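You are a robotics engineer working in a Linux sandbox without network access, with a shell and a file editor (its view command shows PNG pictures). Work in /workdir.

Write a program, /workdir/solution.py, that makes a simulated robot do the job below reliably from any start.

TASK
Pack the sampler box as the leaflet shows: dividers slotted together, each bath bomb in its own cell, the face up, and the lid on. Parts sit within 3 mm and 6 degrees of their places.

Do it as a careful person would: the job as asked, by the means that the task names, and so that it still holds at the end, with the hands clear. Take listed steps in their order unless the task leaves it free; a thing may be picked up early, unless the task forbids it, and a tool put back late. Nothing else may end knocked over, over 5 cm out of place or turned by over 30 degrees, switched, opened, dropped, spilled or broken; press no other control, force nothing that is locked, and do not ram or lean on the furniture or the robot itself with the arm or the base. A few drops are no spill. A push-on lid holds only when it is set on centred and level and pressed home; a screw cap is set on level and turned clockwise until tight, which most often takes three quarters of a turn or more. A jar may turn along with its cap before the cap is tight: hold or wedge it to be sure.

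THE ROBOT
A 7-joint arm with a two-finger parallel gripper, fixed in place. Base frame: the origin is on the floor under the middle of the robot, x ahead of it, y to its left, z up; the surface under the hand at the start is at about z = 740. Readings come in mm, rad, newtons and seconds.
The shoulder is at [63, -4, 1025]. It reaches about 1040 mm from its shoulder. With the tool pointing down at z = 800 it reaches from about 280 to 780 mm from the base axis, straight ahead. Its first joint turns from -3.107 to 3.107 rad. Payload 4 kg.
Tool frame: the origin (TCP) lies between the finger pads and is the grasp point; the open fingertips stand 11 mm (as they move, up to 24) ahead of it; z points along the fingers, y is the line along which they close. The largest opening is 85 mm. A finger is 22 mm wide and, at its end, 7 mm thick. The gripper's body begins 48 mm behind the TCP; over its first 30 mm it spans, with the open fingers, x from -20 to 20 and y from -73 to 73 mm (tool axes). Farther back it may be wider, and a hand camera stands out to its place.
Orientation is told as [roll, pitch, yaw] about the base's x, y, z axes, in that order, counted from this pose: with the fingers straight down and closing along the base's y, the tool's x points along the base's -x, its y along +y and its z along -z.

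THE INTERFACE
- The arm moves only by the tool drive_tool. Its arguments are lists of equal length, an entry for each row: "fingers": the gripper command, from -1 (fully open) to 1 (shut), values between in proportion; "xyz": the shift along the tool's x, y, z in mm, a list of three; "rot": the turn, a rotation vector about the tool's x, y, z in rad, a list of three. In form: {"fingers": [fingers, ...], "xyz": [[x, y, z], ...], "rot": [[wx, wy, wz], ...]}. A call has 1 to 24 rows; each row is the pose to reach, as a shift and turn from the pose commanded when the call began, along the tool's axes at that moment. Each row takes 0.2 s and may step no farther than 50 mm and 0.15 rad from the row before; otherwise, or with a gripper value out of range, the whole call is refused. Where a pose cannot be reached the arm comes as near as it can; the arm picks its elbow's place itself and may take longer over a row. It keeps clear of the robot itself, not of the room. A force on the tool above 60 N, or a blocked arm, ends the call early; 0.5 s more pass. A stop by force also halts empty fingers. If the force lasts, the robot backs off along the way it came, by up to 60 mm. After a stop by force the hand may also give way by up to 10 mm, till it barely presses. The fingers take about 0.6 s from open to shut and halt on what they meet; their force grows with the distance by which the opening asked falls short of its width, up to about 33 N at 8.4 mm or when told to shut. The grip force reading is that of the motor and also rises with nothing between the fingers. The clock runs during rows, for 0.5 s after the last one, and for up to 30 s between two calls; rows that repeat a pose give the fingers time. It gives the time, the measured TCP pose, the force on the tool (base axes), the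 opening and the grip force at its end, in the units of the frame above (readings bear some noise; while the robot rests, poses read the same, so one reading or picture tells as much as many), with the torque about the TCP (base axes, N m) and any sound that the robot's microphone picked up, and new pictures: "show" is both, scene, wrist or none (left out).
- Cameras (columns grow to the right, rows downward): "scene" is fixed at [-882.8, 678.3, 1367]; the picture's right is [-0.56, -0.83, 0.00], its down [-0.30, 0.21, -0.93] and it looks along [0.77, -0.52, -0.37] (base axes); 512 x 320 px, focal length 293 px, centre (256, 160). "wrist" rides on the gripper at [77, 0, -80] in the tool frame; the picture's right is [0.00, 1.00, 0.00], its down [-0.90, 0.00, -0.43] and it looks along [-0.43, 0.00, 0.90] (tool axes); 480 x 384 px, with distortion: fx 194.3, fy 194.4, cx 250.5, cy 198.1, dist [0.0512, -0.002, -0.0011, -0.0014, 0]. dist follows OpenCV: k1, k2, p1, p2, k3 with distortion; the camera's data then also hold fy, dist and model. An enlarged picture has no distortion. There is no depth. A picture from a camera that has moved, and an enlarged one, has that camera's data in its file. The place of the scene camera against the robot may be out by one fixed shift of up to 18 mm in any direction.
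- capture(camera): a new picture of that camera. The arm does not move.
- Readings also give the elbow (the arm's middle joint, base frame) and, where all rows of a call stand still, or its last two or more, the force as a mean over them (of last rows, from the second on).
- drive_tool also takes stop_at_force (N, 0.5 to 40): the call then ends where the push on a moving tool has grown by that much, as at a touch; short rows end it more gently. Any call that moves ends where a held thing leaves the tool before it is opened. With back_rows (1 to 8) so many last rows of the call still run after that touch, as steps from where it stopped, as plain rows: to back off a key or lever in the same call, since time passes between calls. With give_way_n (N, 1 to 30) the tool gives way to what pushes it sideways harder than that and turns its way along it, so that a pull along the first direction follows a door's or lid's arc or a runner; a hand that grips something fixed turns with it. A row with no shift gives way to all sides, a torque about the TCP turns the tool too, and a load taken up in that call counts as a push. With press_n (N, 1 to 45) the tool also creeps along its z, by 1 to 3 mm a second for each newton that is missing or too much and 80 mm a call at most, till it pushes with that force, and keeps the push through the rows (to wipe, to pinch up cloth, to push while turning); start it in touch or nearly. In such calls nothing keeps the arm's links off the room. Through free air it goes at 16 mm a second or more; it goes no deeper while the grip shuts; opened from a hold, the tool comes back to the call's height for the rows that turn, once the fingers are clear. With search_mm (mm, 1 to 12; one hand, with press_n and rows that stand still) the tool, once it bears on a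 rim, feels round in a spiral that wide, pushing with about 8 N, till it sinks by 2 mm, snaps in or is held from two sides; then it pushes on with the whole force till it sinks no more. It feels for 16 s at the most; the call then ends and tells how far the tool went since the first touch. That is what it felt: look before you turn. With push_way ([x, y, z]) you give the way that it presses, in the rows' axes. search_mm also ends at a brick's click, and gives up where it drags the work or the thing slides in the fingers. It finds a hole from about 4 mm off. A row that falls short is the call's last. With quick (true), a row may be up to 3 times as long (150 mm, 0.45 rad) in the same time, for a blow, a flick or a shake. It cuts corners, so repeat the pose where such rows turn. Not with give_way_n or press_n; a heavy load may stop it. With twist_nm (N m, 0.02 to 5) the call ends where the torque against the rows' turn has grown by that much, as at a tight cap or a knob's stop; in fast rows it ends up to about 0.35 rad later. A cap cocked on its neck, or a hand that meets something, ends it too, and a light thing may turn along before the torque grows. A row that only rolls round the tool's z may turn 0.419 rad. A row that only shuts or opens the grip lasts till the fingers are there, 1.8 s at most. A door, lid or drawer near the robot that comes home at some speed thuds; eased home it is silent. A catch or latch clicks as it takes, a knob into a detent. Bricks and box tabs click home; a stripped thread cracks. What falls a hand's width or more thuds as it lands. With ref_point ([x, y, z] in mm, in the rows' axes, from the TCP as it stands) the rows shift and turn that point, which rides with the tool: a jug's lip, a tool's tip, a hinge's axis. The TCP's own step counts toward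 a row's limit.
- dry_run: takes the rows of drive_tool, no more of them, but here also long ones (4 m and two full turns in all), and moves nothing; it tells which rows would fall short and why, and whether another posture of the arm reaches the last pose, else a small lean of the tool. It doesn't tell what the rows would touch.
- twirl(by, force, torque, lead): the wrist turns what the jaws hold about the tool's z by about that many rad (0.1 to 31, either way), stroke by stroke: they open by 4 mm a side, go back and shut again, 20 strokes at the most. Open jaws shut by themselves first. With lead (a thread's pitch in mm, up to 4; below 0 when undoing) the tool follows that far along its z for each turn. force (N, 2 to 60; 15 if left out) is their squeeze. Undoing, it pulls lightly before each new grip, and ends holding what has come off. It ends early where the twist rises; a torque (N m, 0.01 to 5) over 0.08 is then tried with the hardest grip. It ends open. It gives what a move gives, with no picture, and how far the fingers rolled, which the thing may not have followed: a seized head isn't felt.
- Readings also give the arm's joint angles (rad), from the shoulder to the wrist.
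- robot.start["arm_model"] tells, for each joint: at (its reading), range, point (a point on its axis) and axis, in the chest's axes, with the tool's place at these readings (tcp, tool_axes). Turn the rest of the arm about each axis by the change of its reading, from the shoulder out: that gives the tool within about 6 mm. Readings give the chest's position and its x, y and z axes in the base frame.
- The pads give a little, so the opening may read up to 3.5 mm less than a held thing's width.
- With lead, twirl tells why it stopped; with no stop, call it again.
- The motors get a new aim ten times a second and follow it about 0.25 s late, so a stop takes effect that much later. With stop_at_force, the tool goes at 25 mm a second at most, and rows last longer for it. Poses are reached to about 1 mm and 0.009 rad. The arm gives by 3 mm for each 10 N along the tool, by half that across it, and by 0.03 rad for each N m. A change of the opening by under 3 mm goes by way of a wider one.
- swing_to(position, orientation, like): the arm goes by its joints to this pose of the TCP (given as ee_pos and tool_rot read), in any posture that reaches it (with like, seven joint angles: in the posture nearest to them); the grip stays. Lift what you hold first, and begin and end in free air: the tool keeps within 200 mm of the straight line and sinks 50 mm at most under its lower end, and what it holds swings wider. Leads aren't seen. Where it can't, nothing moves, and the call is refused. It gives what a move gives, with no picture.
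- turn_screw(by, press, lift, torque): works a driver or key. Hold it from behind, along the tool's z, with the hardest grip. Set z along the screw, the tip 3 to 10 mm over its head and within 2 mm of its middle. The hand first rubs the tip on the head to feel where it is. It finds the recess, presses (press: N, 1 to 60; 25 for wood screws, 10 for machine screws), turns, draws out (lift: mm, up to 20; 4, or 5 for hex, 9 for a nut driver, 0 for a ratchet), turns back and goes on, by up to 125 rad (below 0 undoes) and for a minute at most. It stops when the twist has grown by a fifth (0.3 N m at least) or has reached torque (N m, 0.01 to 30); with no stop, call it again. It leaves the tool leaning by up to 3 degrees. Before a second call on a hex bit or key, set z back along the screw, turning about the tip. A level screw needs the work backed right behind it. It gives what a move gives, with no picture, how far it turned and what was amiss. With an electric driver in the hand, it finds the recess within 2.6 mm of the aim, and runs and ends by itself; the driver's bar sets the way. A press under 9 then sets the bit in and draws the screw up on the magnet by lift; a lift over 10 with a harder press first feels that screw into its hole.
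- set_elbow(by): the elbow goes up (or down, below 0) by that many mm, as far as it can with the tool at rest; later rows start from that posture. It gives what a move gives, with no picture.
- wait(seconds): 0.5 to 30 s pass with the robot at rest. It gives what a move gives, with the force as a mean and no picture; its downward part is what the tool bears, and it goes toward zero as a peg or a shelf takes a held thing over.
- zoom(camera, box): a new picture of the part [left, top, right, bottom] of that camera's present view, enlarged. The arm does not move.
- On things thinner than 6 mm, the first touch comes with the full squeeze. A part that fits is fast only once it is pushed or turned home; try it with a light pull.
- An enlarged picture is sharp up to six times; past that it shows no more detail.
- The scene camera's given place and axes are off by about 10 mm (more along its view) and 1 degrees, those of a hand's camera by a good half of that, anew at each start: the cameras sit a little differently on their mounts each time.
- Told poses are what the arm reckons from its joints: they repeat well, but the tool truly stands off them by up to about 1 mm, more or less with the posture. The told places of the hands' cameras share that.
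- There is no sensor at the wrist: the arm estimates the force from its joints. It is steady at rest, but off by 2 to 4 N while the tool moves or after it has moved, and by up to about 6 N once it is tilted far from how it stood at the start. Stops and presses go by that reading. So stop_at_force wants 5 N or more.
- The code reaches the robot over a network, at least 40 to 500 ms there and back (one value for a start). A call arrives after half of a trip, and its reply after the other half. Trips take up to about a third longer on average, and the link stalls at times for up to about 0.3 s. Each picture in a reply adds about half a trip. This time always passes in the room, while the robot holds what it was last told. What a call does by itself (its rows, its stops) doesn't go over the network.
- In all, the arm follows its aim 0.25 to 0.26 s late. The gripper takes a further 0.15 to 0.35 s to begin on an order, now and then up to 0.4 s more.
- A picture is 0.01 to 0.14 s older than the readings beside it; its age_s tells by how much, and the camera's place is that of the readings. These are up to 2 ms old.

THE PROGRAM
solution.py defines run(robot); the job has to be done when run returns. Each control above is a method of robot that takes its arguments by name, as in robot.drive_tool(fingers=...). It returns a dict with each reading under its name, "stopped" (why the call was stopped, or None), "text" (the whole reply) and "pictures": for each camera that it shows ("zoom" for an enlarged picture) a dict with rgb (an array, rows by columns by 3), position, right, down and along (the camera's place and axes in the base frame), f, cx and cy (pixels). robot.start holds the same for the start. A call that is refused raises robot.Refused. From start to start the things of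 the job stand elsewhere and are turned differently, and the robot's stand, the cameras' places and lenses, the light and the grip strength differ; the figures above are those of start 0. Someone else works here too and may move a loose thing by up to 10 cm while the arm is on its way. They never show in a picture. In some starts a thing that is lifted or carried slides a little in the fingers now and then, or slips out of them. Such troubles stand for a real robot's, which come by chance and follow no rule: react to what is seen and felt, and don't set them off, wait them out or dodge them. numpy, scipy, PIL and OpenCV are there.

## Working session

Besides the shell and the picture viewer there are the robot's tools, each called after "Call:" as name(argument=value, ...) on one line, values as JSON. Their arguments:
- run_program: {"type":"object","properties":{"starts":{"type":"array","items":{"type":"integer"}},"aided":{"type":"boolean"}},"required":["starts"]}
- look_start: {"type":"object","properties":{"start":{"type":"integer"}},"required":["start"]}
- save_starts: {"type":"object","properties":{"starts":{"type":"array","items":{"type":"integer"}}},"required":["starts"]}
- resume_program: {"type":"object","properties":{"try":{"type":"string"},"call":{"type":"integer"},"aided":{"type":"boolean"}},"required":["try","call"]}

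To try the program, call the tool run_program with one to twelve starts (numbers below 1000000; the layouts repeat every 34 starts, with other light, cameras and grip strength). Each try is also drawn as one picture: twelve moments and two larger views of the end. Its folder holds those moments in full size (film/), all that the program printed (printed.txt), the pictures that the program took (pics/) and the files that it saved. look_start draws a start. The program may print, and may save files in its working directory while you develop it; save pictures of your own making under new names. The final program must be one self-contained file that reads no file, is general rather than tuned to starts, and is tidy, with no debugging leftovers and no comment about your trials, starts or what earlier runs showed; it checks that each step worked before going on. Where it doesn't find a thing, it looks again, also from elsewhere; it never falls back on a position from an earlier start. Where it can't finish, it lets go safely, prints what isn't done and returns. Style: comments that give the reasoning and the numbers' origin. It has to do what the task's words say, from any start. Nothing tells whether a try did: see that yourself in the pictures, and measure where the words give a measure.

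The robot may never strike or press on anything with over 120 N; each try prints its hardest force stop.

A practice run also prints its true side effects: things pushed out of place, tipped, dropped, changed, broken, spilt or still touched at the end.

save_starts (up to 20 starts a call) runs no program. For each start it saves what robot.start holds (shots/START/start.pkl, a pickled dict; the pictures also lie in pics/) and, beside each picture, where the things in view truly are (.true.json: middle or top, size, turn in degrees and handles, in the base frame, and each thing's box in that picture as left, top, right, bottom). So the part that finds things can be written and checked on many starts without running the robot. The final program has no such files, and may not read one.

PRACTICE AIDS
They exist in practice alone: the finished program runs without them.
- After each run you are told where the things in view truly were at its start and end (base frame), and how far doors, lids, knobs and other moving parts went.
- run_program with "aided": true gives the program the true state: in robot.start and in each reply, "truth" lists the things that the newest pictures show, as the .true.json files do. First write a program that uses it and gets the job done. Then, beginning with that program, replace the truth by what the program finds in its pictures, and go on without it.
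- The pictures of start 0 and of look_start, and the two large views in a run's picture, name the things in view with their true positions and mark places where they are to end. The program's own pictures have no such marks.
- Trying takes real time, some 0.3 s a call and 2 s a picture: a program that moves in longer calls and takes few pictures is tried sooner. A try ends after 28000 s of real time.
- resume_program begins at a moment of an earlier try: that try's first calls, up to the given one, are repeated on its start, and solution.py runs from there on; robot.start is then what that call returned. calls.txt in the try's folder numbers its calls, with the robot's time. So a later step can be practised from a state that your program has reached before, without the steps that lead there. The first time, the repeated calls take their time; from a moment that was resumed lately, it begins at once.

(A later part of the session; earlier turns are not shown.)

View /workdir/pics/m.png

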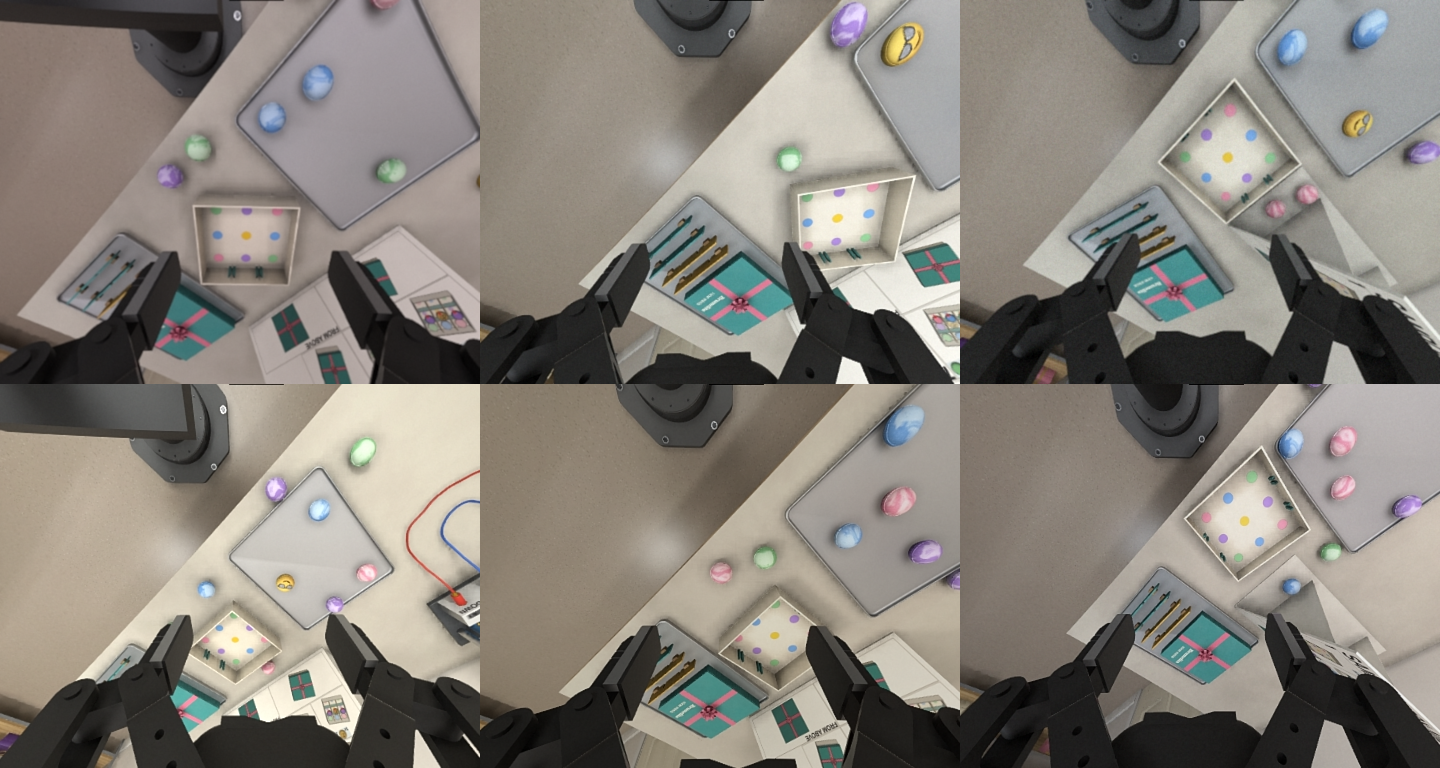

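```bash
cd /workdir; mkdir -p dev; cat > dev/base.py <<'EOF'
import numpy as np, cv2, pickle
from scipy.spatial.transform import Rotation as Rot
DOWN=np.diag([-1.,1.,-1.])
def rmat(rpy): return Rot.from_euler('xyz',rpy).as_matrix()@DOWN
def rpy(R): return Rot.from_matrix(R@DOWN).as_euler('xyz')
def ori(yaw,lean=0.,roll=0.):
    return rmat([roll,-lean,yaw])
class A:
    def __init__(s,robot):
        s.r=robot; s.last=robot.start; s.sync(); s.f=-1.; s.n=0
    def sync(s):
        s.p=np.array(s.last['ee_pos'],float); s.R=rmat(s.last['tool_rot'])
    def go(s,p=None,R=None,f=None,step=45.,hold=1,**kw):
        p=s.p if p is None else np.array(p,float); R=s.R if R is None else R
        if f is not None: s.f=f
        while True:
            d=s.R.T@(p-s.p); w=Rot.from_matrix(s.R.T@R).as_rotvec()
            n=max(1,int(np.ceil(max(np.linalg.norm(d)/step,np.linalg.norm(w)/0.14))))
            m=min(n,24-hold)
            fr=[(i+1)/n for i in range(m)]
            fr+= [fr[-1]]*hold
            s.last=s.r.drive_tool(fingers=[s.f]*len(fr),xyz=[(d*t).tolist() for t in fr],rot=[(w*t).tolist() for t in fr],**kw)
            s.p=s.p+s.R@(d*fr[-1]); s.R=s.R@Rot.from_rotvec(w*fr[-1]).as_matrix()
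            if s.last['stopped']:
                print('STOP',s.last['text']); s.sync(); return s.last
            if m==n: break
        e=np.array(s.last['ee_pos'])-s.p
        print('go',s.p.round(1),'err',e.round(1),Rot.from_matrix(rmat(s.last['tool_rot'])@s.R.T).as_rotvec().round(4),'F',s.last['force'],'gap',s.last['finger_gap'],'q',s.last['joint angles'],'t',s.last['clock'])
        return s.last
    def save(s,pic,name):
        pickle.dump(dict(pic=pic,last={k:v for k,v in s.last.items() if k!='pictures'}),open(name+'.pkl','wb'))
    def shot(s,name):
        r=s.r.capture(camera='wrist'); s.save(r['pictures']['wrist'],name); return r
    def zoom(s,box,name,cam='wrist'):
        r=s.r.zoom(camera=cam,box=box); s.save(r['pictures']['zoom'],name); return r
    def aim(s,target,yaw,dist,lean):
        "camera looks at the target from dist; lean = camera's angle from the vertical"
        R=ori(yaw,lean-np.arctan2(.43,.9))
        al=R@np.array([-.429,0,.903])
        p=np.array(target)-al*dist-R@np.array([77,0,-80.])
        return s.go(p,R,hold=2)
def truth(robot,name):
    return [t for t in robot.start['truth'] if t['name']==name]
EOF
cat dev/base.py > solution.py; cat >> solution.py <<'EOF'
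def run(robot):
    a=A(robot)
    print(robot.start.keys()); print(robot.start['truth'] if 0 else '')
    a.aim([690,560,870],np.radians(45),420,np.radians(55))
    r=a.shot('leaf'); print(r['text']); print(r.get('truth'))
    r=a.zoom([130,90,370,282],'leafz'); print(r['text'], {k:(v if k!='rgb' else v.shape) for k,v in r['pictures']['zoom'].items()})
    a.aim([495,247,750],0,300,np.radians(5))
    a.shot('box'); a.zoom([170,120,330,280],'boxz')
    a.aim([495,247,750],0,250,np.radians(35))
    a.shot('box2'); a.zoom([170,120,330,280],'box2z')
    a.aim([620,-30,758],np.radians(44),260,np.radians(45))
    a.shot('div'); a.zoom([170,120,330,280],'divz')
    a.aim([620,-30,758],np.radians(44),260,np.radians(5))
    a.shot('div2'); a.zoom([170,120,330,280],'div2z')
    a.aim([744,90,770],np.radians(0),300,np.radians(40))
    a.shot('lid'); a.zoom([170,120,330,280],'lidz')
EOF
```

```text
(no output)
```

Call:
run_program(starts=[0], aided=true)

```text
start 0: the program ran to its end; ended at 18 s after 18 calls; force stops 0; side effects: none; picture: runs/004_start0/film.png
truly, at the start (base frame, mm): sampler box middle [495.0, 247.0, 763.0], turned -1.0 degrees; card divider middle [584.0, -64.0, 758.0], turned -46.0 degrees; card divider middle [608.0, -41.0, 758.0], turned -46.0 degrees; card divider middle [632.0, -18.0, 758.0], turned -46.0 degrees; card divider middle [655.0, 5.0, 758.0], turned -46.0 degrees; mini bath bomb middle [107.0, 500.0, 758.0], turned -79.0 degrees; mini bath bomb middle [237.0, 346.0, 762.0], turned -17.0 degrees; mini bath bomb middle [359.0, 479.0, 762.0], turned 35.0 degrees; mini bath bomb middle [368.0, 124.0, 758.0], turned 49.0 degrees; mini face bath bomb middle [378.0, 657.0, 751.0], turned -132.0 degrees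; mini bath bomb middle [122.0, 312.0, 758.0], turned -73.0 degrees; mini bath bomb middle [322.0, 175.0, 758.0], turned -37.0 degrees; mini bath bomb middle [279.0, 287.0, 762.0], turned -164.0 degrees; mini bath bomb middle [148.0, 409.0, 762.0], turned 75.0 degrees; sampler lid middle [744.0, 90.0, 765.0], turned -46.0 degrees; bath bomb pan middle [296.0, 416.0, 745.0], turned -45.0 degrees
truly, at the end (base frame, mm): sampler box middle [495.0, 247.0, 763.0], turned -1.0 degrees; card divider middle [584.0, -64.0, 758.0], turned -46.0 degrees; card divider middle [608.0, -41.0, 758.0], turned -46.0 degrees; card divider middle [632.0, -18.0, 758.0], turned -46.0 degrees; card divider middle [655.0, 5.0, 758.0], turned -46.0 degrees; mini bath bomb middle [107.0, 500.0, 758.0], turned -79.0 degrees; mini bath bomb middle [237.0, 346.0, 762.0], turned -17.0 degrees; mini bath bomb middle [359.0, 479.0, 762.0], turned 35.0 degrees; mini bath bomb middle [368.0, 124.0, 758.0], turned 49.0 degrees; mini face bath bomb middle [378.0, 657.0, 751.0], turned -132.0 degrees; mini bath bomb middle [122.0, 312.0, 758.0], turned -73.0 degrees; mini bath bomb middle [322.0, 175.0, 758.0], turned -37.0 degrees; mini bath bomb middle [279.0, 287.0, 762.0], turned -164.0 degrees; mini bath bomb middle [148.0, 409.0, 762.0], turned 75.0 degrees; sampler lid middle [744.0, 90.0, 765.0], turned -46.0 degrees; divider pan middle [690.0, 38.0, 747.0], turned -46.0 degrees
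346.0, 762.0], 'size': [40.0, 40.0, 36.0], 'yaw': -17.0, 'tilt': 0, 'foot_top_z': [744.0, 780.0]}, {'name': 'mini bath bomb', 'centre': [359.0, 479.0, 762.0], 'size': [40.0, 40.0, 36.0], 'yaw': 35.0, 'tilt': 0, 'foot_top_z': [744.0, 780.0]}, {'name': 'mini bath bomb', 'centre': [368.0, 124.0, 758.0], 'size': [40.0, 40.0, 36.0], 'yaw': 49.0, 'tilt': 0, 'foot_top_z': [740.0, 776.0]}, {'name': 'mini face bath bomb', 'centre': [378.0, 657.0, 751.0], 'size': [42.0, 42.0, 21.0], 'yaw': -132.0, 'tilt': 0, 'foot_top_z': [740.0, 761.0]}, {'name': 'mini bath bomb', 'centre': [122.0, 312.0, 758.0], 'size': [40.0, 40.0, 36.0], 'yaw': -73.0, 'tilt': 0, 'foot_top_z': [740.0, 776.0]}, {'name': 'mini bath bomb', 'centre': [322.0, 175.0, 758.0], 'size': [40.0, 40.0, 36.0], 'yaw': -37.0, 'tilt': 0, 'foot_top_z': [740.0, 776.0]}, {'name': 'mini bath bomb', 'centre': [279.0, 287.0, 762.0], 'size': [40.0, 40.0, 36.0], 'yaw': -164.0, 'tilt': 0, 'foot_top_z': [744.0, 780.0]}, {'name': 'mini bath bomb', 'centre': [148.0, 409.0, 762.0], 'size': [40.0, 40.0, 36.0], 'yaw': 75.0, 'tilt': 0, 'foot_top_z': [744.0, 780.0]}, {'name': 'sampler lid', 'centre': [744.0, 90.0, 765.0], 'size': [182.0, 182.0, 43.0], 'yaw': -46.0, 'tilt': 0, 'foot_top_z': [744.0, 787.0]}, {'name': 'sampler leaflet', 'centre': [688.0, 464.0, 873.0], 'size': [420.0, 193.0, 265.0], 'yaw': -43.0, 'tilt': 0, 'foot_top_z': [740.0, 1005.0]}]
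2.03 times; it has an f, cx and cy of its own {'position': array([ 446.2,  316.8, 1111.5]), 'right': array([-7.081e-01,  7.061e-01, -4.000e-04]), 'down': array([0.4049, 0.4065, 0.819 ]), 'along': array([ 0.5785,  0.5799, -0.5737]), 'f': 393.8, 'cx': 240.3, 'cy': 215.3, 'age_s': 0.041, 'rgb': (384, 480, 3)}
go [513.6 247.  946.9] err [ 0.1 -0.3 -0. ] [ 0.0037 -0.0004  0.0036] F [0.3, -0.2, -0.1] gap 85.3 q [0.262, 0.853, -0.358, 0.977, 0.082, 1.656, 2.594] t 5.8
go [441.2 247.  888.8] err [0.2 0.  0.3] [-0.002  -0.0018  0.0017] F [0.4, -0.2, -0.4] gap 85.3 q [0.284, 0.497, -0.501, 1.854, 0.497, 0.778, 2.079] t 8.2
go [559.5 -88.4 892.4] err [-3.7  9.6  0.4] [-0.0018  0.0075 -0.0286] F [1.4, 0.9, 0.5] gap 85.3 q [-0.906, 1.625, -2.15, 1.74, 1.552, 1.819, 3.06] t 12.6
go [635.8 -14.7 915.1] err [-46.8 -31.3 -13.3] [ 0.2653 -0.281  -0.0329] F [-0.4, -0.4, 0.6] gap 85.3 q [-0.604, 1.517, -2.077, 1.414, 1.597, 2.051, 3.06] t 14.4
go [646.3  90.  941.9] err [-56.1 -42.4  15.8] [ 0.266  -0.2784 -0.0282] F [0.3, 0.3, 1.6] gap 85.3 q [-0.77, 1.429, -2.054, 1.934, 1.672, 1.539, 1.894] t 17.3
```

```bash
cd /workdir; ls runs/004_start0 runs/004_start0/pics; cat runs/004_start0/calls.txt | cut -c1-200; cat > dev/mont.py <<'EOF'
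import sys,cv2,numpy as np
out=sys.argv[1]; cols=int(sys.argv[2]); sc=float(sys.argv[3]); fs=sys.argv[4:]
ims=[cv2.imread(f) for f in fs]
h=max(i.shape[0] for i in ims); w=max(i.shape[1] for i in ims)
ims=[cv2.copyMakeBorder(i,0,h-i.shape[0],0,w-i.shape[1],0) for i in ims]
while len(ims)%cols: ims.append(np.zeros_like(ims[0]))
m=np.vstack([np.hstack(ims[i:i+cols]) for i in range(0,len(ims),cols)])
cv2.imwrite(out,cv2.resize(m,None,fx=sc,fy=sc,interpolation=cv2.INTER_CUBIC if sc>1 else cv2.INTER_AREA))
EOF
python3 dev/mont.py pics/m.png 4 1 $(ls runs/004_start0/pics/*.png | grep -v 000_)
```

```text
runs/004_start0:
box.pkl
box2.pkl
box2z.pkl
boxz.pkl
calls.txt
div.pkl
div2.pkl
div2z.pkl
divz.pkl
film
film.png
leaf.pkl
leafz.pkl
lid.pkl
lidz.pkl
pics
printed.txt
solution.py

runs/004_start0/pics:
000_scene.json
000_scene.png
000_wrist.json
000_wrist.png
002_wrist.json
002_wrist.png
003_zoom.json
003_zoom.png
006_wrist.json
006_wrist.png
007_zoom.json
007_zoom.png
009_wrist.json
009_wrist.png
010_zoom.json
010_zoom.png
013_wrist.json
013_wrist.png
014_zoom.json
014_zoom.png
016_wrist.json
016_wrist.png
017_zoom.json
017_zoom.png
019_wrist.json
019_wrist.png
020_zoom.json
020_zoom.png
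1 2.5 s drive_tool
2 2.6 s capture
3 2.9 s zoom
4 5.8 s drive_tool
5 5.9 s capture
6 6.2 s zoom
7 8.2 s drive_tool
8 8.3 s capture
9 8.6 s zoom
10 12.6 s drive_tool
11 12.8 s capture
12 13.0 s zoom
13 14.4 s drive_tool
14 14.6 s capture
15 14.8 s zoom
16 17.3 s drive_tool
17 17.5 s capture
18 17.7 s zoom
```

View /workdir/pics/m.png

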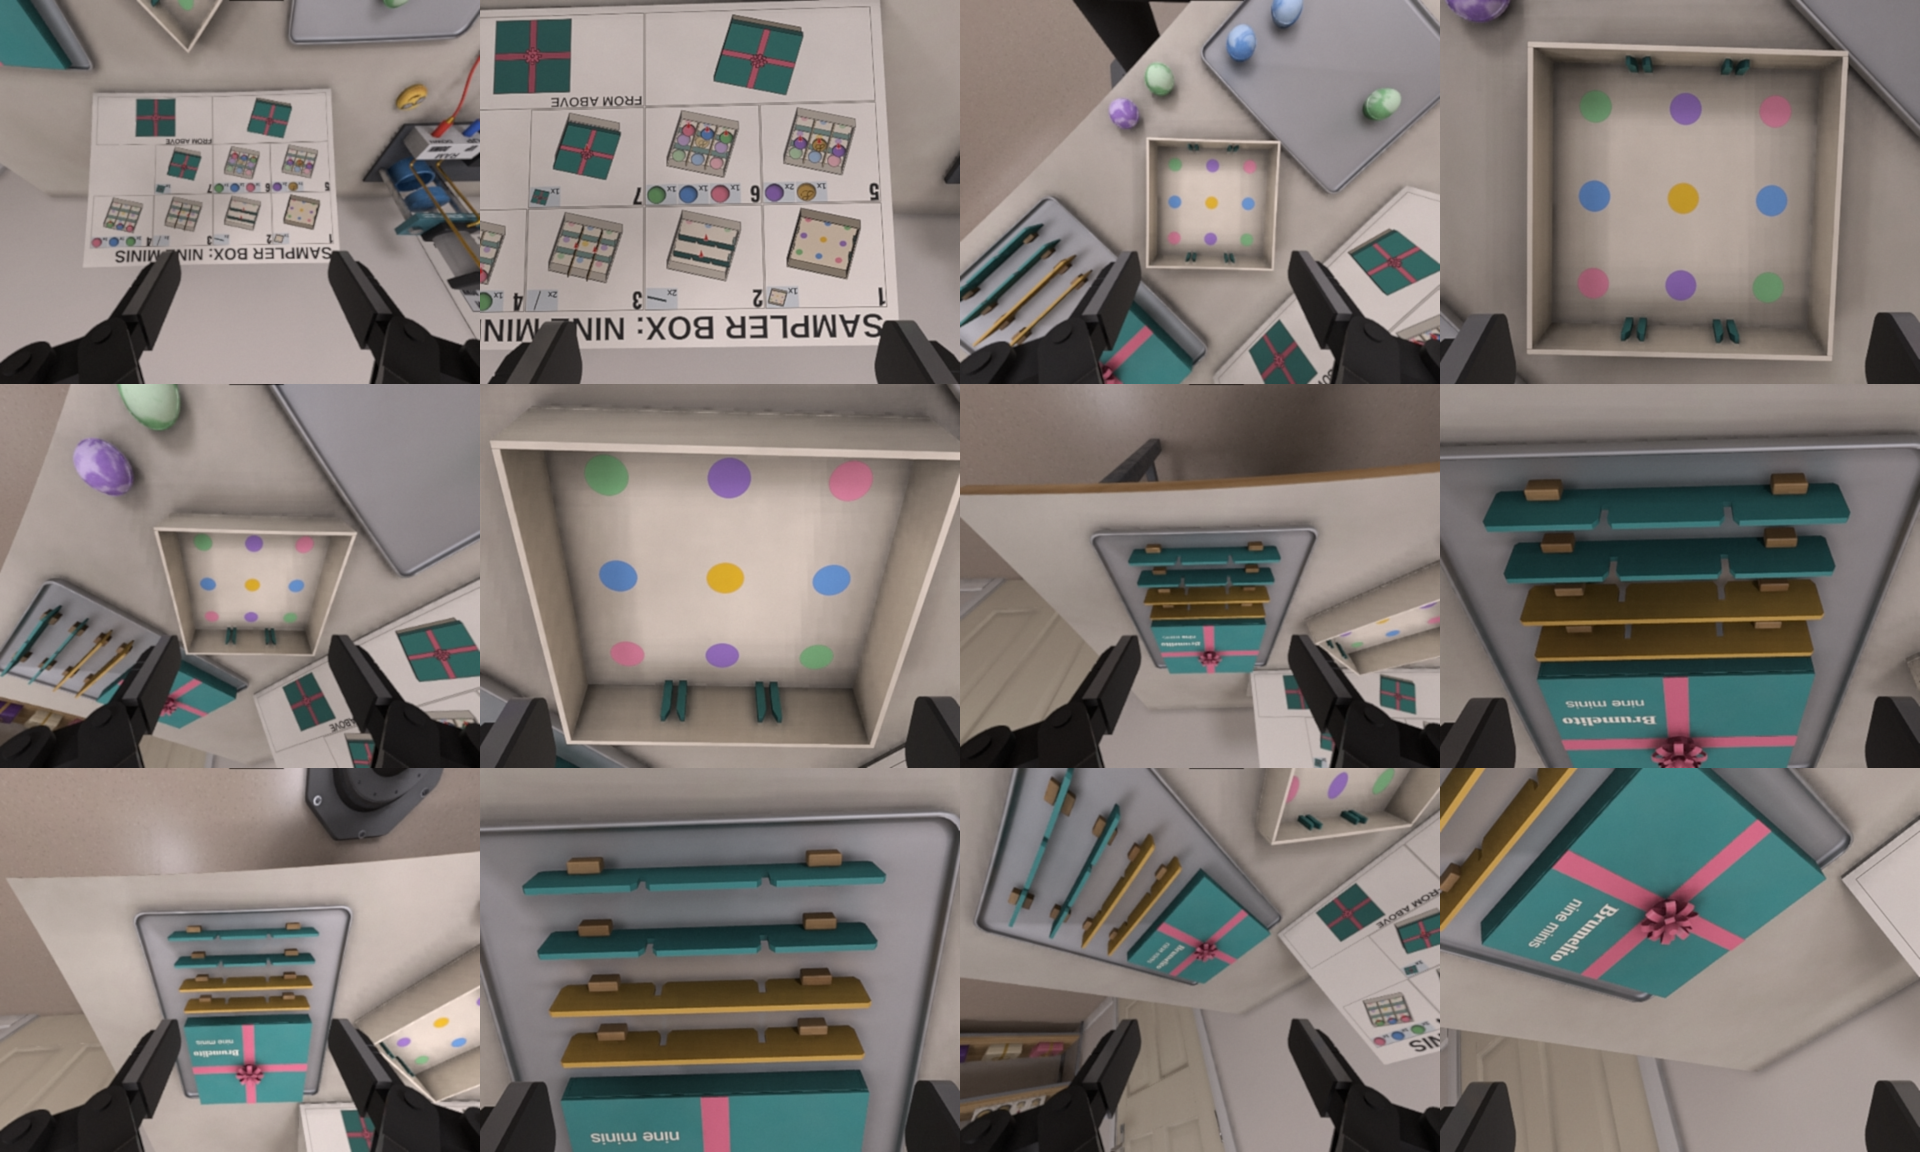

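```bash
cd /workdir; cat dev/base.py > solution.py; cat >> solution.py <<'EOF'
def run(robot):
    a=A(robot)
    a.aim([690,560,870],np.radians(45),420,np.radians(55))
    a.aim([688,464,880],np.radians(47),300,np.radians(55))
    r=a.shot('leaf')
    pic=r['pictures']['wrist']
    # panels
    c=np.array([688,464,873.]); ax=np.array([np.cos(np.radians(-43)),np.sin(np.radians(-43)),0]); up=np.array([0.68*0.57,0.73*0.57,0.82])
    for row,v in enumerate([85,0,-95]):
        for col,u in enumerate([-150,-50,50,150]):
            if row==2 and col in(0,2): continue
            if row==1 and col==3: continue
            if row==2: u-=50
            P=c+ax*u+up*v-pic['position']
            x=pic['cx']+pic['f']*(P@pic['right'])/(P@pic['along']); y=pic['cy']+pic['f']*(P@pic['down'])/(P@pic['along'])
            a.zoom([int(x-45),int(y-36),int(x+45),int(y+36)],f'p{row}{col}')
EOF
```

```text
(no output)
```

Call:
run_program(starts=[0])

```text
start 0: the program ran to its end; ended at 6 s after 12 calls; force stops 0; side effects: none; picture: runs/005_start0/film.png
truly, at the start (base frame, mm): sampler box middle [495.0, 247.0, 763.0], turned -1.0 degrees; card divider middle [584.0, -64.0, 758.0], turned -46.0 degrees; card divider middle [608.0, -41.0, 758.0], turned -46.0 degrees; card divider middle [632.0, -18.0, 758.0], turned -46.0 degrees; card divider middle [655.0, 5.0, 758.0], turned -46.0 degrees; mini bath bomb middle [107.0, 500.0, 758.0], turned -79.0 degrees; mini bath bomb middle [237.0, 346.0, 762.0], turned -17.0 degrees; mini bath bomb middle [359.0, 479.0, 762.0], turned 35.0 degrees; mini bath bomb middle [368.0, 124.0, 758.0], turned 49.0 degrees; mini face bath bomb middle [378.0, 657.0, 751.0], turned -132.0 degrees; mini bath bomb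 middle [122.0, 312.0, 758.0], turned -73.0 degrees; mini bath bomb middle [322.0, 175.0, 758.0], turned -37.0 degrees; mini bath bomb middle [279.0, 287.0, 762.0], turned -164.0 degrees; mini bath bomb middle [148.0, 409.0, 762.0], turned 75.0 degrees; sampler lid middle [744.0, 90.0, 765.0], turned -46.0 degrees; bath bomb pan middle [296.0, 416.0, 745.0], turned -45.0 degrees
truly, at the end (base frame, mm): sampler box middle [495.0, 247.0, 763.0], turned -1.0 degrees; card divider middle [584.0, -64.0, 758.0], turned -46.0 degrees; card divider middle [608.0, -41.0, 758.0], turned -46.0 degrees; card divider middle [632.0, -18.0, 758.0], turned -46.0 degrees; card divider middle [655.0, 5.0, 758.0], turned -46.0 degrees; mini bath bomb middle [107.0, 500.0, 758.0], turned -79.0 degrees; mini bath bomb middle [237.0, 346.0, 762.0], turned -17.0 degrees; mini bath bomb middle [359.0, 479.0, 762.0], turned 35.0 degrees; mini bath bomb middle [368.0, 124.0, 758.0], turned 49.0 degrees; mini face bath bomb middle [378.0, 657.0, 751.0], turned -132.0 degrees; mini bath bomb middle [122.0, 312.0, 758.0], turned -73.0 degrees; mini bath bomb middle [322.0, 175.0, 758.0], turned -37.0 degrees; mini bath bomb middle [279.0, 287.0, 762.0], turned -164.0 degrees; mini bath bomb middle [148.0, 409.0, 762.0], turned 75.0 degrees; sampler lid middle [744.0, 90.0, 765.0], turned -46.0 degrees; sampler leaflet middle [688.0, 464.0, 873.0], turned -43.0 degrees
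go [ 522.4  392.4 1079.8] err [ 0.2 -0.5  0.4] [ 0.0006 -0.0019  0.0031] F [0.6, 0.1, 1.0] gap 85.3 q [0.342, 0.405, -0.497, 1.422, 0.232, 0.848, 3.065] t 2.5
go [ 593.3  362.4 1020.8] err [-0.1 -0.2  0.3] [-0.0021 -0.0004 -0.0013] F [-0.3, 0.8, 0.0] gap 85.3 q [0.084, 0.618, -0.777, 1.391, 0.48, 0.794, 3.058] t 4.2
```

```bash
cd /workdir; python3 dev/mont.py pics/m.png 4 1 $(ls runs/005_start0/pics/*.png | grep -v 000_ | tac); python3 -c "
import cv2
m=cv2.imread('pics/m.png'); cv2.imwrite('pics/m.png',m[::-1,::-1])"
```

```text
(no output)
```

View /workdir/pics/m.png

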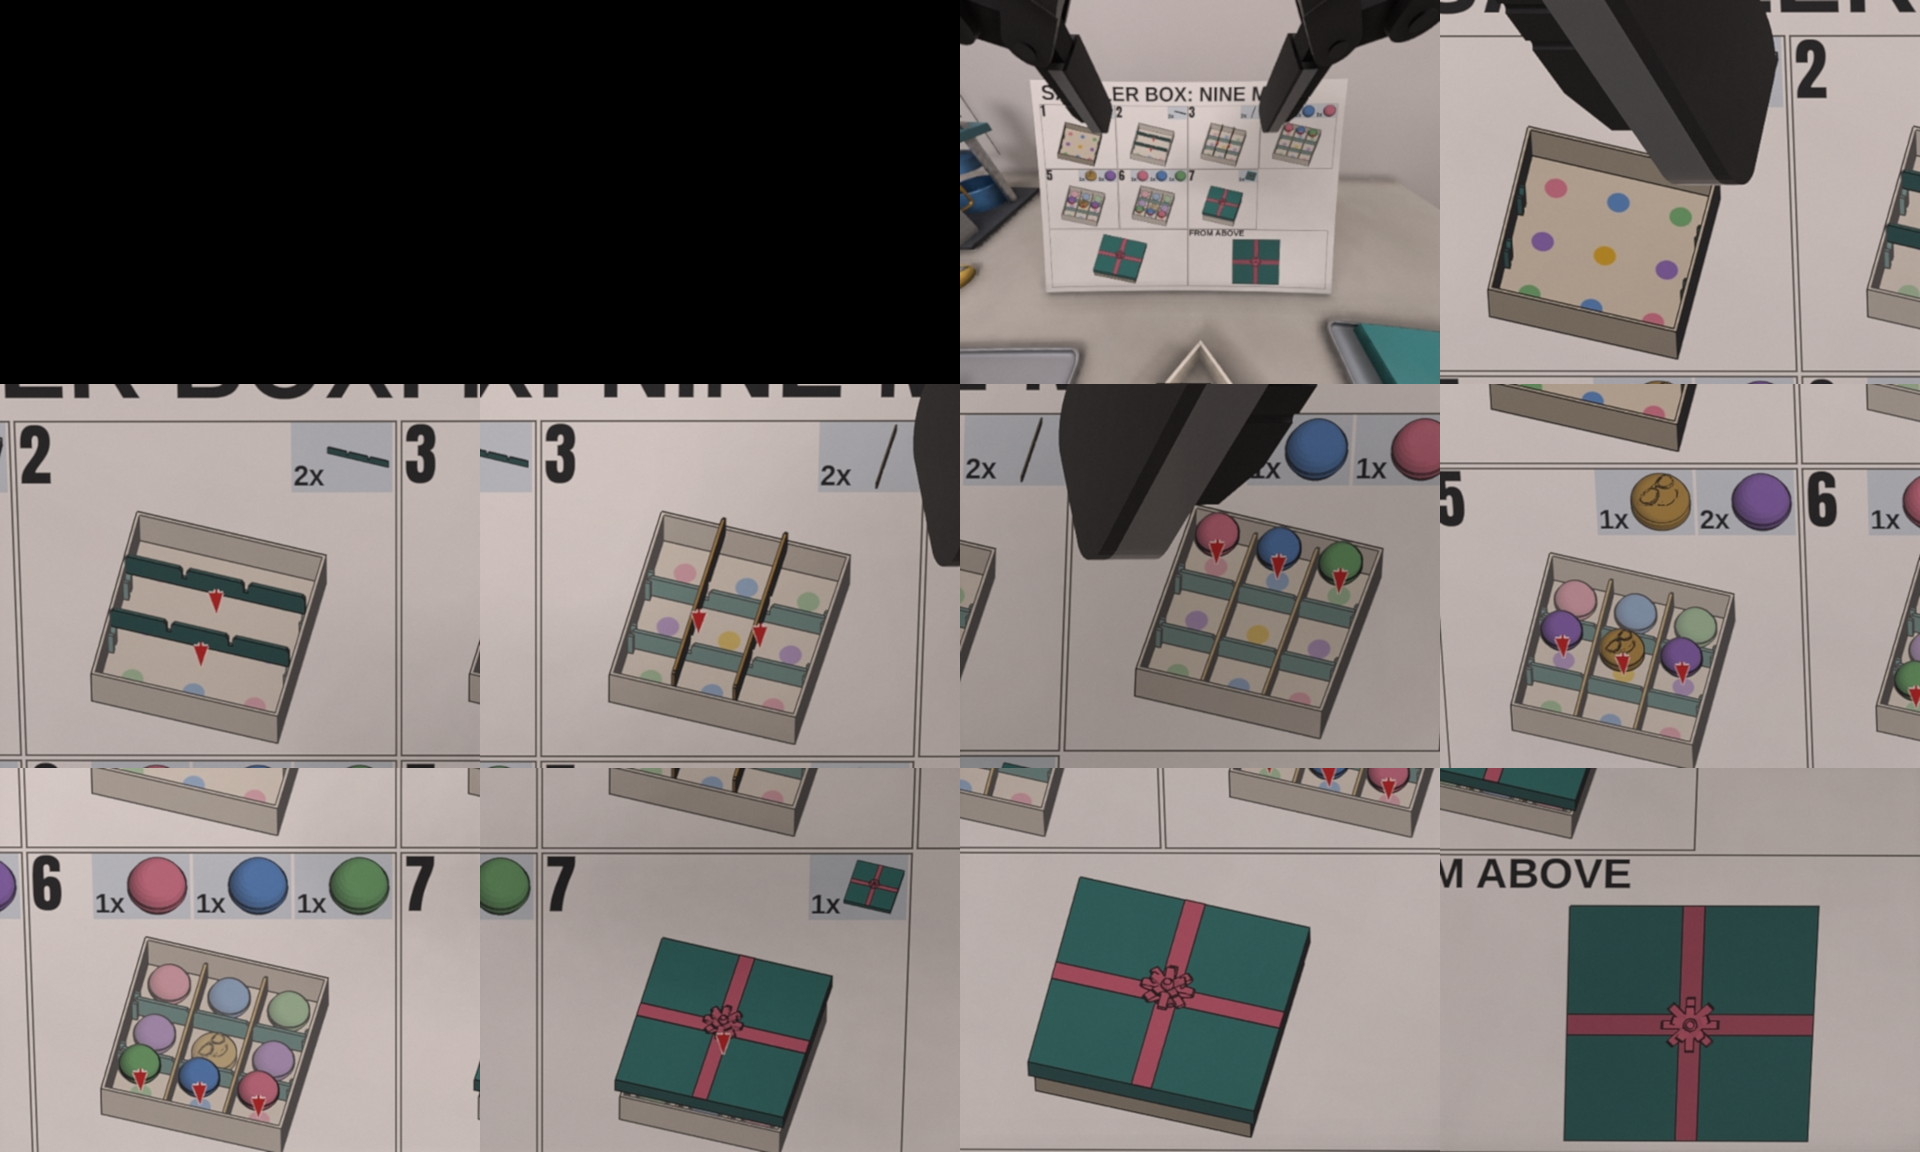

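```bash
cd /workdir; cat > dev/arm0.py <<'EOF'
import numpy as np, cv2, pickle, time
from scipy.spatial.transform import Rotation as Rot
DOWN=np.diag([-1.,1.,-1.])
def rmat(rpy): return Rot.from_euler('xyz',rpy).as_matrix()@DOWN
def rpy(R): return Rot.from_matrix(R@DOWN).as_euler('xyz')
def rv(v): return cv2.Rodrigues(np.asarray(v,float))[0]
def lg(R): return Rot.from_matrix(R).as_rotvec()
def wrap(a): return (a+np.pi)%(2*np.pi)-np.pi
def ori(yaw,lean=0.,toward=0.):
    return rv(lean*np.array([np.sin(toward),-np.cos(toward),0]))@rv([0,0,yaw])@DOWN
class Kin:
    def __init__(s,start):
        m=start['arm_model']; C=np.array(start['chest axes'],float).T; c=np.array(start['chest position'],float)
        s.at=np.array(m['at']); s.lim=np.array(m['range'])
        s.pt=np.array(m['point'])@C.T+c; s.ax=np.array(m['axis'])@C.T; s.ax/=np.linalg.norm(s.ax,axis=1)[:,None]
        s.tcp=C@np.array(m['tcp'])+c; s.R=rmat(start['tool_rot'])
        s.hub=s.pt[0,:2]
    def fk(s,q):
        R=np.eye(3); t=np.zeros(3); P=[];A=[]
        for i in range(7):
            P.append(R@s.pt[i]+t); A.append(R@s.ax[i])
            Q=rv(s.ax[i]*(q[i]-s.at[i])); t=t+R@(s.pt[i]-Q@s.pt[i]); R=R@Q
        return R@s.tcp+t,R@s.R,np.array(P),np.array(A)
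    def az(s,p): return np.arctan2(p[1]-s.hub[1],p[0]-s.hub[0])
    def ik(s,p,R):
        w=p-R[:,2]*310; a=s.az(w); x=-R[:,0]
        q=np.array([a,.6,0,1.3,0,1.2,wrap(np.arctan2(x[1],x[0])-a-np.pi)])
        free=[0,1,3,4,5,6]
        for _ in range(60):
            pp,RR,P,A=s.fk(q)
            e=np.r_[(p-pp)/300,lg(R@RR.T)]
            if np.abs(e).max()<1e-3: q[6]=wrap(q[6]); return q
            J=np.vstack([np.cross(A,pp-P).T/300,A.T])[:,free]
            d=J.T@np.linalg.solve(J@J.T+1e-3*np.eye(6),e)
            q[free]+=d*min(1,.4/np.abs(d).max()); q[3]=max(q[3],.06)
        return None
class A:
    def __init__(s,robot):
        s.r=robot; s.last=robot.start; s.sync(); s.f=-1.; s.k=Kin(robot.start); s.n=0
    def sync(s):
        s.p=np.array(s.last['ee_pos'],float); s.R=rmat(s.last['tool_rot'])
    def rep(s,tag):
        e=np.array(s.last['ee_pos'])-s.p
        print(tag,s.p.round(1),'err',e.round(1),lg(rmat(s.last['tool_rot'])@s.R.T).round(4),'F',s.last['force'],'gap',s.last['finger_gap'],'q',s.last['joint angles'],'t',s.last['clock'])
    def swing(s,p,R):
        p=np.array(p,float); q=s.k.ik(p,R)
        if q is None: print('noik',p); return False
        try: s.last=s.r.swing_to(position=p.tolist(),orientation=rpy(R).tolist(),like=q.tolist())
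        except s.r.Refused as e: print('refused',e); return False
        s.p=p; s.R=R; s.rep('swing'); return True
    def go(s,p=None,R=None,f=None,step=45.,hold=1,**kw):
        p=s.p if p is None else np.array(p,float); R=s.R if R is None else R
        if f is not None: s.f=f
        while True:
            d=s.R.T@(p-s.p); w=lg(s.R.T@R)
            n=max(1,int(np.ceil(max(np.linalg.norm(d)/step,np.linalg.norm(w)/0.14))))
            m=min(n,24-hold)
            fr=[(i+1)/n for i in range(m)]
            fr+= [fr[-1]]*hold
            s.last=s.r.drive_tool(fingers=[s.f]*len(fr),xyz=[(d*t).tolist() for t in fr],rot=[(w*t).tolist() for t in fr],**kw)
            s.p=s.p+s.R@(d*fr[-1]); s.R=s.R@rv(w*fr[-1])
            if s.last['stopped']:
                print('STOP',s.last['stopped'],s.last['ee_pos'],s.last['force']); s.sync(); return s.last
            if m==n: break
        s.rep('go')
        return s.last
    def save(s,r,pic,name):
        pickle.dump(dict(pic=pic,last={k:v for k,v in r.items() if k!='pictures'}),open(name+'.pkl','wb'))
    def shot(s,name,cam='wrist'):
        r=s.r.capture(camera=cam); s.save(r,r['pictures'][cam],name); s.pic=r['pictures'][cam]; return r
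    def zoom(s,box,name,cam='wrist'):
        r=s.r.zoom(camera=cam,box=box); s.save(r,r['pictures']['zoom'],name); return r
    def campose(s,target,R,dist):
        return np.array(target)-R@np.array([-.429,0,.903])*dist-R@np.array([77,0,-80.])
def truth(r,name):
    return [t for t in r['truth'] if t['name']==name]
EOF
cat dev/arm0.py > solution.py; cat >> solution.py <<'EOF'
def run(robot):
    a=A(robot)
    pickle.dump(robot.start,open('start.pkl','wb'))
    a.go([a.p[0],a.p[1],1140])
    for i,az in enumerate(np.radians([10,45,80])):
        R=ori(az+np.pi,np.radians(30),az)
        p=np.r_[a.k.hub+470*np.array([np.cos(az),np.sin(az)]),1130]
        if i==0: a.swing(p,R)
        else: a.go(p,R,hold=2)
        a.shot(f's{i}')
EOF
```

```text
(no output)
```

Call:
run_program(starts=[5,9,17,19], aided=true)

```text
start 5: the program ran to its end; ended at 16 s after 7 calls; force stops 0; side effects: none; picture: runs/006_start5/film.png
truly, at the start (base frame, mm): sampler box middle [438.0, 228.0, 763.0], turned 46.0 degrees; card divider middle [614.0, -31.0, 758.0], turned -40.0 degrees; card divider middle [635.0, -6.0, 758.0], turned -40.0 degrees; card divider middle [656.0, 19.0, 758.0], turned -40.0 degrees; card divider middle [677.0, 45.0, 758.0], turned -40.0 degrees; mini bath bomb middle [470.0, 404.0, 758.0], turned 98.0 degrees; mini bath bomb middle [486.0, 631.0, 758.0], turned -14.0 degrees; mini bath bomb middle [541.0, 440.0, 758.0], turned 144.0 degrees; mini bath bomb middle [301.0, 272.0, 758.0], turned 143.0 degrees; mini face bath bomb middle [179.0, 365.0, 751.0], turned -13.0 degrees; mini bath bomb middle [165.0, 641.0, 758.0], turned 24.0 degrees; mini bath bomb middle [80.0, 590.0, 758.0], turned -113.0 degrees; mini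 bath bomb middle [591.0, 395.0, 758.0], turned 52.0 degrees; mini bath bomb middle [243.0, 409.0, 762.0], turned 144.0 degrees; sampler lid middle [755.0, 140.0, 765.0], turned -40.0 degrees; divider pan middle [707.0, 82.0, 747.0], turned -40.0 degrees
truly, at the end (base frame, mm): sampler box middle [438.0, 228.0, 763.0], turned 46.0 degrees; card divider middle [614.0, -31.0, 758.0], turned -40.0 degrees; card divider middle [635.0, -6.0, 758.0], turned -40.0 degrees; card divider middle [656.0, 19.0, 758.0], turned -40.0 degrees; card divider middle [677.0, 45.0, 758.0], turned -40.0 degrees; mini bath bomb middle [470.0, 404.0, 758.0], turned 98.0 degrees; mini bath bomb middle [486.0, 631.0, 758.0], turned -14.0 degrees; mini bath bomb middle [541.0, 440.0, 758.0], turned 144.0 degrees; mini bath bomb middle [301.0, 272.0, 758.0], turned 143.0 degrees; mini face bath bomb middle [179.0, 365.0, 751.0], turned -13.0 degrees; mini bath bomb middle [165.0, 641.0, 758.0], turned 24.0 degrees; mini bath bomb middle [80.0, 590.0, 758.0], turned -113.0 degrees; mini bath bomb middle [591.0, 395.0, 758.0], turned 52.0 degrees; mini bath bomb middle [243.0, 409.0, 762.0], turned 144.0 degrees; sampler lid middle [755.0, 140.0, 765.0], turned -40.0 degrees; bath bomb pan middle [296.0, 487.0, 745.0], turned -45.0 degrees
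go [ 457.5  -47.2 1140. ] err [-0.5 -0.1 -0.2] [0. 0. 0.] F [-2.9, -2.6, 1.4] gap 85.1 q [-2.443, -0.616, -1.454, 1.302, -0.642, 1.854, -2.332] t 1.2
swing [ 522.8   81.5 1130. ] err [-0.3 -0.   0.2] [0.0016 0.0009 0.0031] F [-2.6, -0.5, 0.1] gap 85.1 q [-0.031, 0.016, -0.202, 1.707, -0.002, 0.897, 0.007] t 9.9
go [ 392.2  332.2 1130. ] err [-0.3  0.1  0.3] [ 0.0018 -0.003  -0.0023] F [-2.2, -1.8, 1.7] gap 85.1 q [0.284, 0.024, -0.51, 1.703, 0.023, 0.89, -0.017] t 12.6
go [ 141.5  462.8 1130. ] err [-0.5  0.  -0.1] [0.0017 0.0015 0.0013] F [-2.2, -2.5, 2.2] gap 85.1 q [0.6, 0.044, -0.819, 1.695, 0.047, 0.892, -0.033] t 15.4

start 9: the program ran to its end; ended at 16 s after 7 calls; force stops 0; side effects: none; picture: runs/006_start9/film.png
truly, at the start (base frame, mm): sampler box middle [478.0, 304.0, 763.0], turned 45.0 degrees; card divider middle [615.0, 71.0, 758.0], turned -59.0 degrees; card divider middle [643.0, 88.0, 758.0], turned -59.0 degrees; card divider middle [672.0, 105.0, 758.0], turned -59.0 degrees; card divider middle [700.0, 122.0, 758.0], turned -59.0 degrees; mini bath bomb middle [580.0, 405.0, 761.0], turned -161.0 degrees; mini bath bomb middle [318.0, 387.0, 762.0], turned 96.0 degrees; mini bath bomb middle [468.0, 642.0, 758.0], turned 171.0 degrees; mini face bath bomb middle [420.0, 520.0, 755.0], turned -124.0 degrees; mini bath bomb middle [301.0, 486.0, 762.0], turned -173.0 degrees; mini bath bomb middle [546.0, 462.0, 761.0], turned -146.0 degrees; sampler lid middle [806.0, 185.0, 765.0], turned -59.0 degrees; bath bomb pan middle [332.0, 523.0, 745.0], turned -45.0 degrees; divider pan middle [741.0, 147.0, 747.0], turned -59.0 degrees; sampler leaflet middle [712.0, 527.0, 873.0], turned 44.0 degrees
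truly, at the end (base frame, mm): sampler box middle [478.0, 304.0, 763.0], turned 45.0 degrees; card divider middle [615.0, 71.0, 758.0], turned -59.0 degrees; card divider middle [643.0, 88.0, 758.0], turned -59.0 degrees; card divider middle [672.0, 105.0, 758.0], turned -59.0 degrees; card divider middle [700.0, 122.0, 758.0], turned -59.0 degrees; mini bath bomb middle [580.0, 405.0, 761.0], turned -161.0 degrees; mini bath bomb middle [243.0, 451.0, 762.0], turned -133.0 degrees; mini bath bomb middle [468.0, 642.0, 758.0], turned 171.0 degrees; mini face bath bomb middle [420.0, 520.0, 755.0], turned -124.0 degrees; mini bath bomb middle [105.0, 544.0, 758.0], turned 149.0 degrees; mini bath bomb middle [233.0, 359.0, 758.0], turned -137.0 degrees; mini bath bomb middle [301.0, 486.0, 762.0], turned -173.0 degrees; mini bath bomb middle [546.0, 462.0, 761.0], turned -146.0 degrees; sampler lid middle [806.0, 185.0, 765.0], turned -59.0 degrees; bath bomb pan middle [332.0, 523.0, 745.0], turned -45.0 degrees
go [ 472.5  268.4 1140. ] err [-0.3  0.2  0.3] [ 0.    -0.001  0.   ] F [-2.0, 1.9, -0.8] gap 85.1 q [0.421, 0.463, -0.297, 0.976, 0.133, 1.719, 2.477] t 1.5
swing [ 522.7   81.5 1130. ] err [-0.4  0.6  0. ] [-0.0028  0.0011 -0.0014] F [-1.9, 0.5, -1.8] gap 85.1 q [0.23, 0.009, 0.056, 1.712, 0.003, 0.897, -0.003] t 9.5
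go [ 392.1  332.2 1130. ] err [-0.5 -0.1  0.2] [ 0.001  -0.001   0.0022] F [-0.9, -0.3, -0.4] gap 85.1 q [0.52, 0.016, -0.265, 1.707, 0.002, 0.894, 0.003] t 12.5
go [ 141.4  462.8 1130. ] err [-0.1  0.2 -0.2] [-0.0001 -0.0026 -0.0032] F [-0.8, -0.2, -0.8] gap 85.1 q [0.82, 0.031, -0.592, 1.696, 0.037, 0.895, -0.03] t 15.4

start 17: the program ran to its end; ended at 14 s after 7 calls; force stops 0; side effects: none; picture: runs/006_start17/film.png
truly, at the start (base frame, mm): sampler box middle [598.0, 407.0, 763.0], turned -52.0 degrees; card divider middle [678.0, 117.0, 758.0], turned -47.0 degrees; card divider middle [702.0, 140.0, 758.0], turned -47.0 degrees; card divider middle [726.0, 163.0, 758.0], turned -47.0 degrees; card divider middle [750.0, 185.0, 758.0], turned -47.0 degrees; mini bath bomb middle [421.0, 367.0, 758.0], turned -99.0 degrees; mini bath bomb middle [325.0, 492.0, 762.0], turned -98.0 degrees; mini bath bomb middle [450.0, 466.0, 758.0], turned 41.0 degrees; mini bath bomb middle [271.0, 773.0, 758.0], turned -59.0 degrees; mini face bath bomb middle [368.0, 407.0, 751.0], turned -55.0 degrees; mini bath bomb middle [500.0, 822.0, 758.0], turned 74.0 degrees; mini bath bomb middle [549.0, 242.0, 758.0], turned -34.0 degrees; mini bath bomb middle [380.0, 599.0, 762.0], turned -39.0 degrees; mini bath bomb middle [198.0, 737.0, 758.0], turned 121.0 degrees; sampler lid middle [839.0, 270.0, 765.0], turned -47.0 degrees
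truly, at the end (base frame, mm): sampler box middle [598.0, 407.0, 763.0], turned -52.0 degrees; card divider middle [678.0, 117.0, 758.0], turned -47.0 degrees; card divider middle [702.0, 140.0, 758.0], turned -47.0 degrees; card divider middle [726.0, 163.0, 758.0], turned -47.0 degrees; card divider middle [750.0, 185.0, 758.0], turned -47.0 degrees; mini bath bomb middle [421.0, 367.0, 758.0], turned -99.0 degrees; mini bath bomb middle [325.0, 492.0, 762.0], turned -98.0 degrees; mini bath bomb middle [450.0, 466.0, 758.0], turned 41.0 degrees; mini bath bomb middle [271.0, 773.0, 758.0], turned -59.0 degrees; mini face bath bomb middle [368.0, 407.0, 751.0], turned -55.0 degrees; mini bath bomb middle [500.0, 822.0, 758.0], turned 74.0 degrees; mini bath bomb middle [549.0, 242.0, 758.0], turned -34.0 degrees; mini bath bomb middle [380.0, 599.0, 762.0], turned -39.0 degrees; mini bath bomb middle [198.0, 737.0, 758.0], turned 121.0 degrees; sampler lid middle [839.0, 270.0, 765.0], turned -47.0 degrees
go [ 448.3  102.5 1140. ] err [ 0.  -0.1  0.6] [0. 0. 0.] F [-1.2, 0.5, 1.7] gap 85.1 q [-0.48, 0.393, -1.152, 1.295, 0.36, 1.67, 2.538] t 1.1
swing [ 523.    81.5 1130. ] err [-0.3  0.4 -0.2] [ 0.0001 -0.0004  0.0051] F [0.1, 0.4, 2.9] gap 85.1 q [0.009, 0.016, -0.162, 1.709, -0.002, 0.895, 0.009] t 9.2
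go [ 392.4  332.2 1130. ] err [-0.1  0.4  0.5] [ 0.0003 -0.0003  0.0002] F [0.0, 2.2, 2.2] gap 85.1 q [0.321, 0.026, -0.471, 1.696, 0.017, 0.899, -0.01] t 11.6
go [ 141.7  462.8 1130. ] err [-0.7  0.1  0.2] [-0.0016  0.0003  0.0003] F [-1.3, 0.1, 1.5] gap 85.1 q [0.637, 0.042, -0.782, 1.691, 0.045, 0.897, -0.031] t 14.1

start 19: the program ran to its end; ended at 17 s after 7 calls; force stops 0; side effects: none; picture: runs/006_start19/film.png
truly, at the start (base frame, mm): sampler box middle [410.0, 259.0, 763.0], turned -50.0 degrees; card divider middle [616.0, 6.0, 758.0], turned -42.0 degrees; card divider middle [638.0, 31.0, 758.0], turned -42.0 degrees; card divider middle [660.0, 56.0, 758.0], turned -42.0 degrees; card divider middle [682.0, 80.0, 758.0], turned -42.0 degrees; mini bath bomb middle [351.0, 432.0, 762.0], turned -45.0 degrees; mini bath bomb middle [283.0, 325.0, 762.0], turned 132.0 degrees; mini bath bomb middle [113.0, 570.0, 758.0], turned -55.0 degrees; mini bath bomb middle [194.0, 349.0, 758.0], turned -89.0 degrees; mini bath bomb middle [387.0, 559.0, 762.0], turned -152.0 degrees; mini bath bomb middle [475.0, 448.0, 758.0], turned -118.0 degrees; mini bath bomb middle [558.0, 379.0, 761.0], turned 97.0 degrees; mini bath bomb middle [283.0, 410.0, 762.0], turned 40.0 degrees; sampler lid middle [764.0, 172.0, 765.0], turned -42.0 degrees; divider pan middle [714.0, 116.0, 747.0], turned -42.0 degrees
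truly, at the end (base frame, mm): sampler box middle [410.0, 259.0, 763.0], turned -50.0 degrees; card divider middle [616.0, 6.0, 758.0], turned -42.0 degrees; card divider middle [638.0, 31.0, 758.0], turned -42.0 degrees; card divider middle [660.0, 56.0, 758.0], turned -42.0 degrees; card divider middle [682.0, 80.0, 758.0], turned -42.0 degrees; mini bath bomb middle [351.0, 432.0, 762.0], turned -45.0 degrees; mini bath bomb middle [283.0, 325.0, 762.0], turned 132.0 degrees; mini bath bomb middle [113.0, 570.0, 758.0], turned -55.0 degrees; mini bath bomb middle [194.0, 349.0, 758.0], turned -89.0 degrees; mini face bath bomb middle [168.0, 649.0, 751.0], turned -66.0 degrees; mini bath bomb middle [387.0, 559.0, 762.0], turned -152.0 degrees; mini bath bomb middle [475.0, 448.0, 758.0], turned -118.0 degrees; mini bath bomb middle [558.0, 379.0, 761.0], turned 97.0 degrees; mini bath bomb middle [283.0, 410.0, 762.0], turned 40.0 degrees; sampler lid middle [764.0, 172.0, 765.0], turned -42.0 degrees; bath bomb pan middle [296.0, 487.0, 745.0], turned -45.0 degrees
go [ 423.1  179.9 1140. ] err [-0.3 -0.1  0.5] [ 0.    -0.002  0.   ] F [1.3, -1.4, -0.9] gap 85.3 q [0.052, 0.262, -0.56, 1.295, 0.138, 1.623, 2.552] t 1.3
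swing [ 522.9   81.6 1130. ] err [0.2 0.6 0. ] [-0.0063  0.0005  0.0016] F [-1.9, -2.2, 0.0] gap 85.3 q [0.023, 0.017, -0.155, 1.703, 0.01, 0.899, -0.002] t 9.8
go [ 392.3  332.3 1130. ] err [-0.4  0.4 -0.3] [ 0.0001  0.0024 -0.0008] F [-1.5, -1.6, 1.0] gap 85.3 q [0.33, 0.028, -0.463, 1.698, 0.017, 0.897, -0.012] t 13.2
go [ 141.6  462.9 1130. ] err [-0.2  0.  -0.1] [-0.0019 -0.0014  0.0043] F [-0.4, -1.1, -0.2] gap 85.3 q [0.644, 0.044, -0.773, 1.691, 0.047, 0.897, -0.028] t 16.6
```

```bash
cd /workdir; python3 dev/mont.py pics/m.png 3 1 $(ls runs/00[6-9]*/pics/*.png | grep -v 000_)
```

```text
(no output)
```

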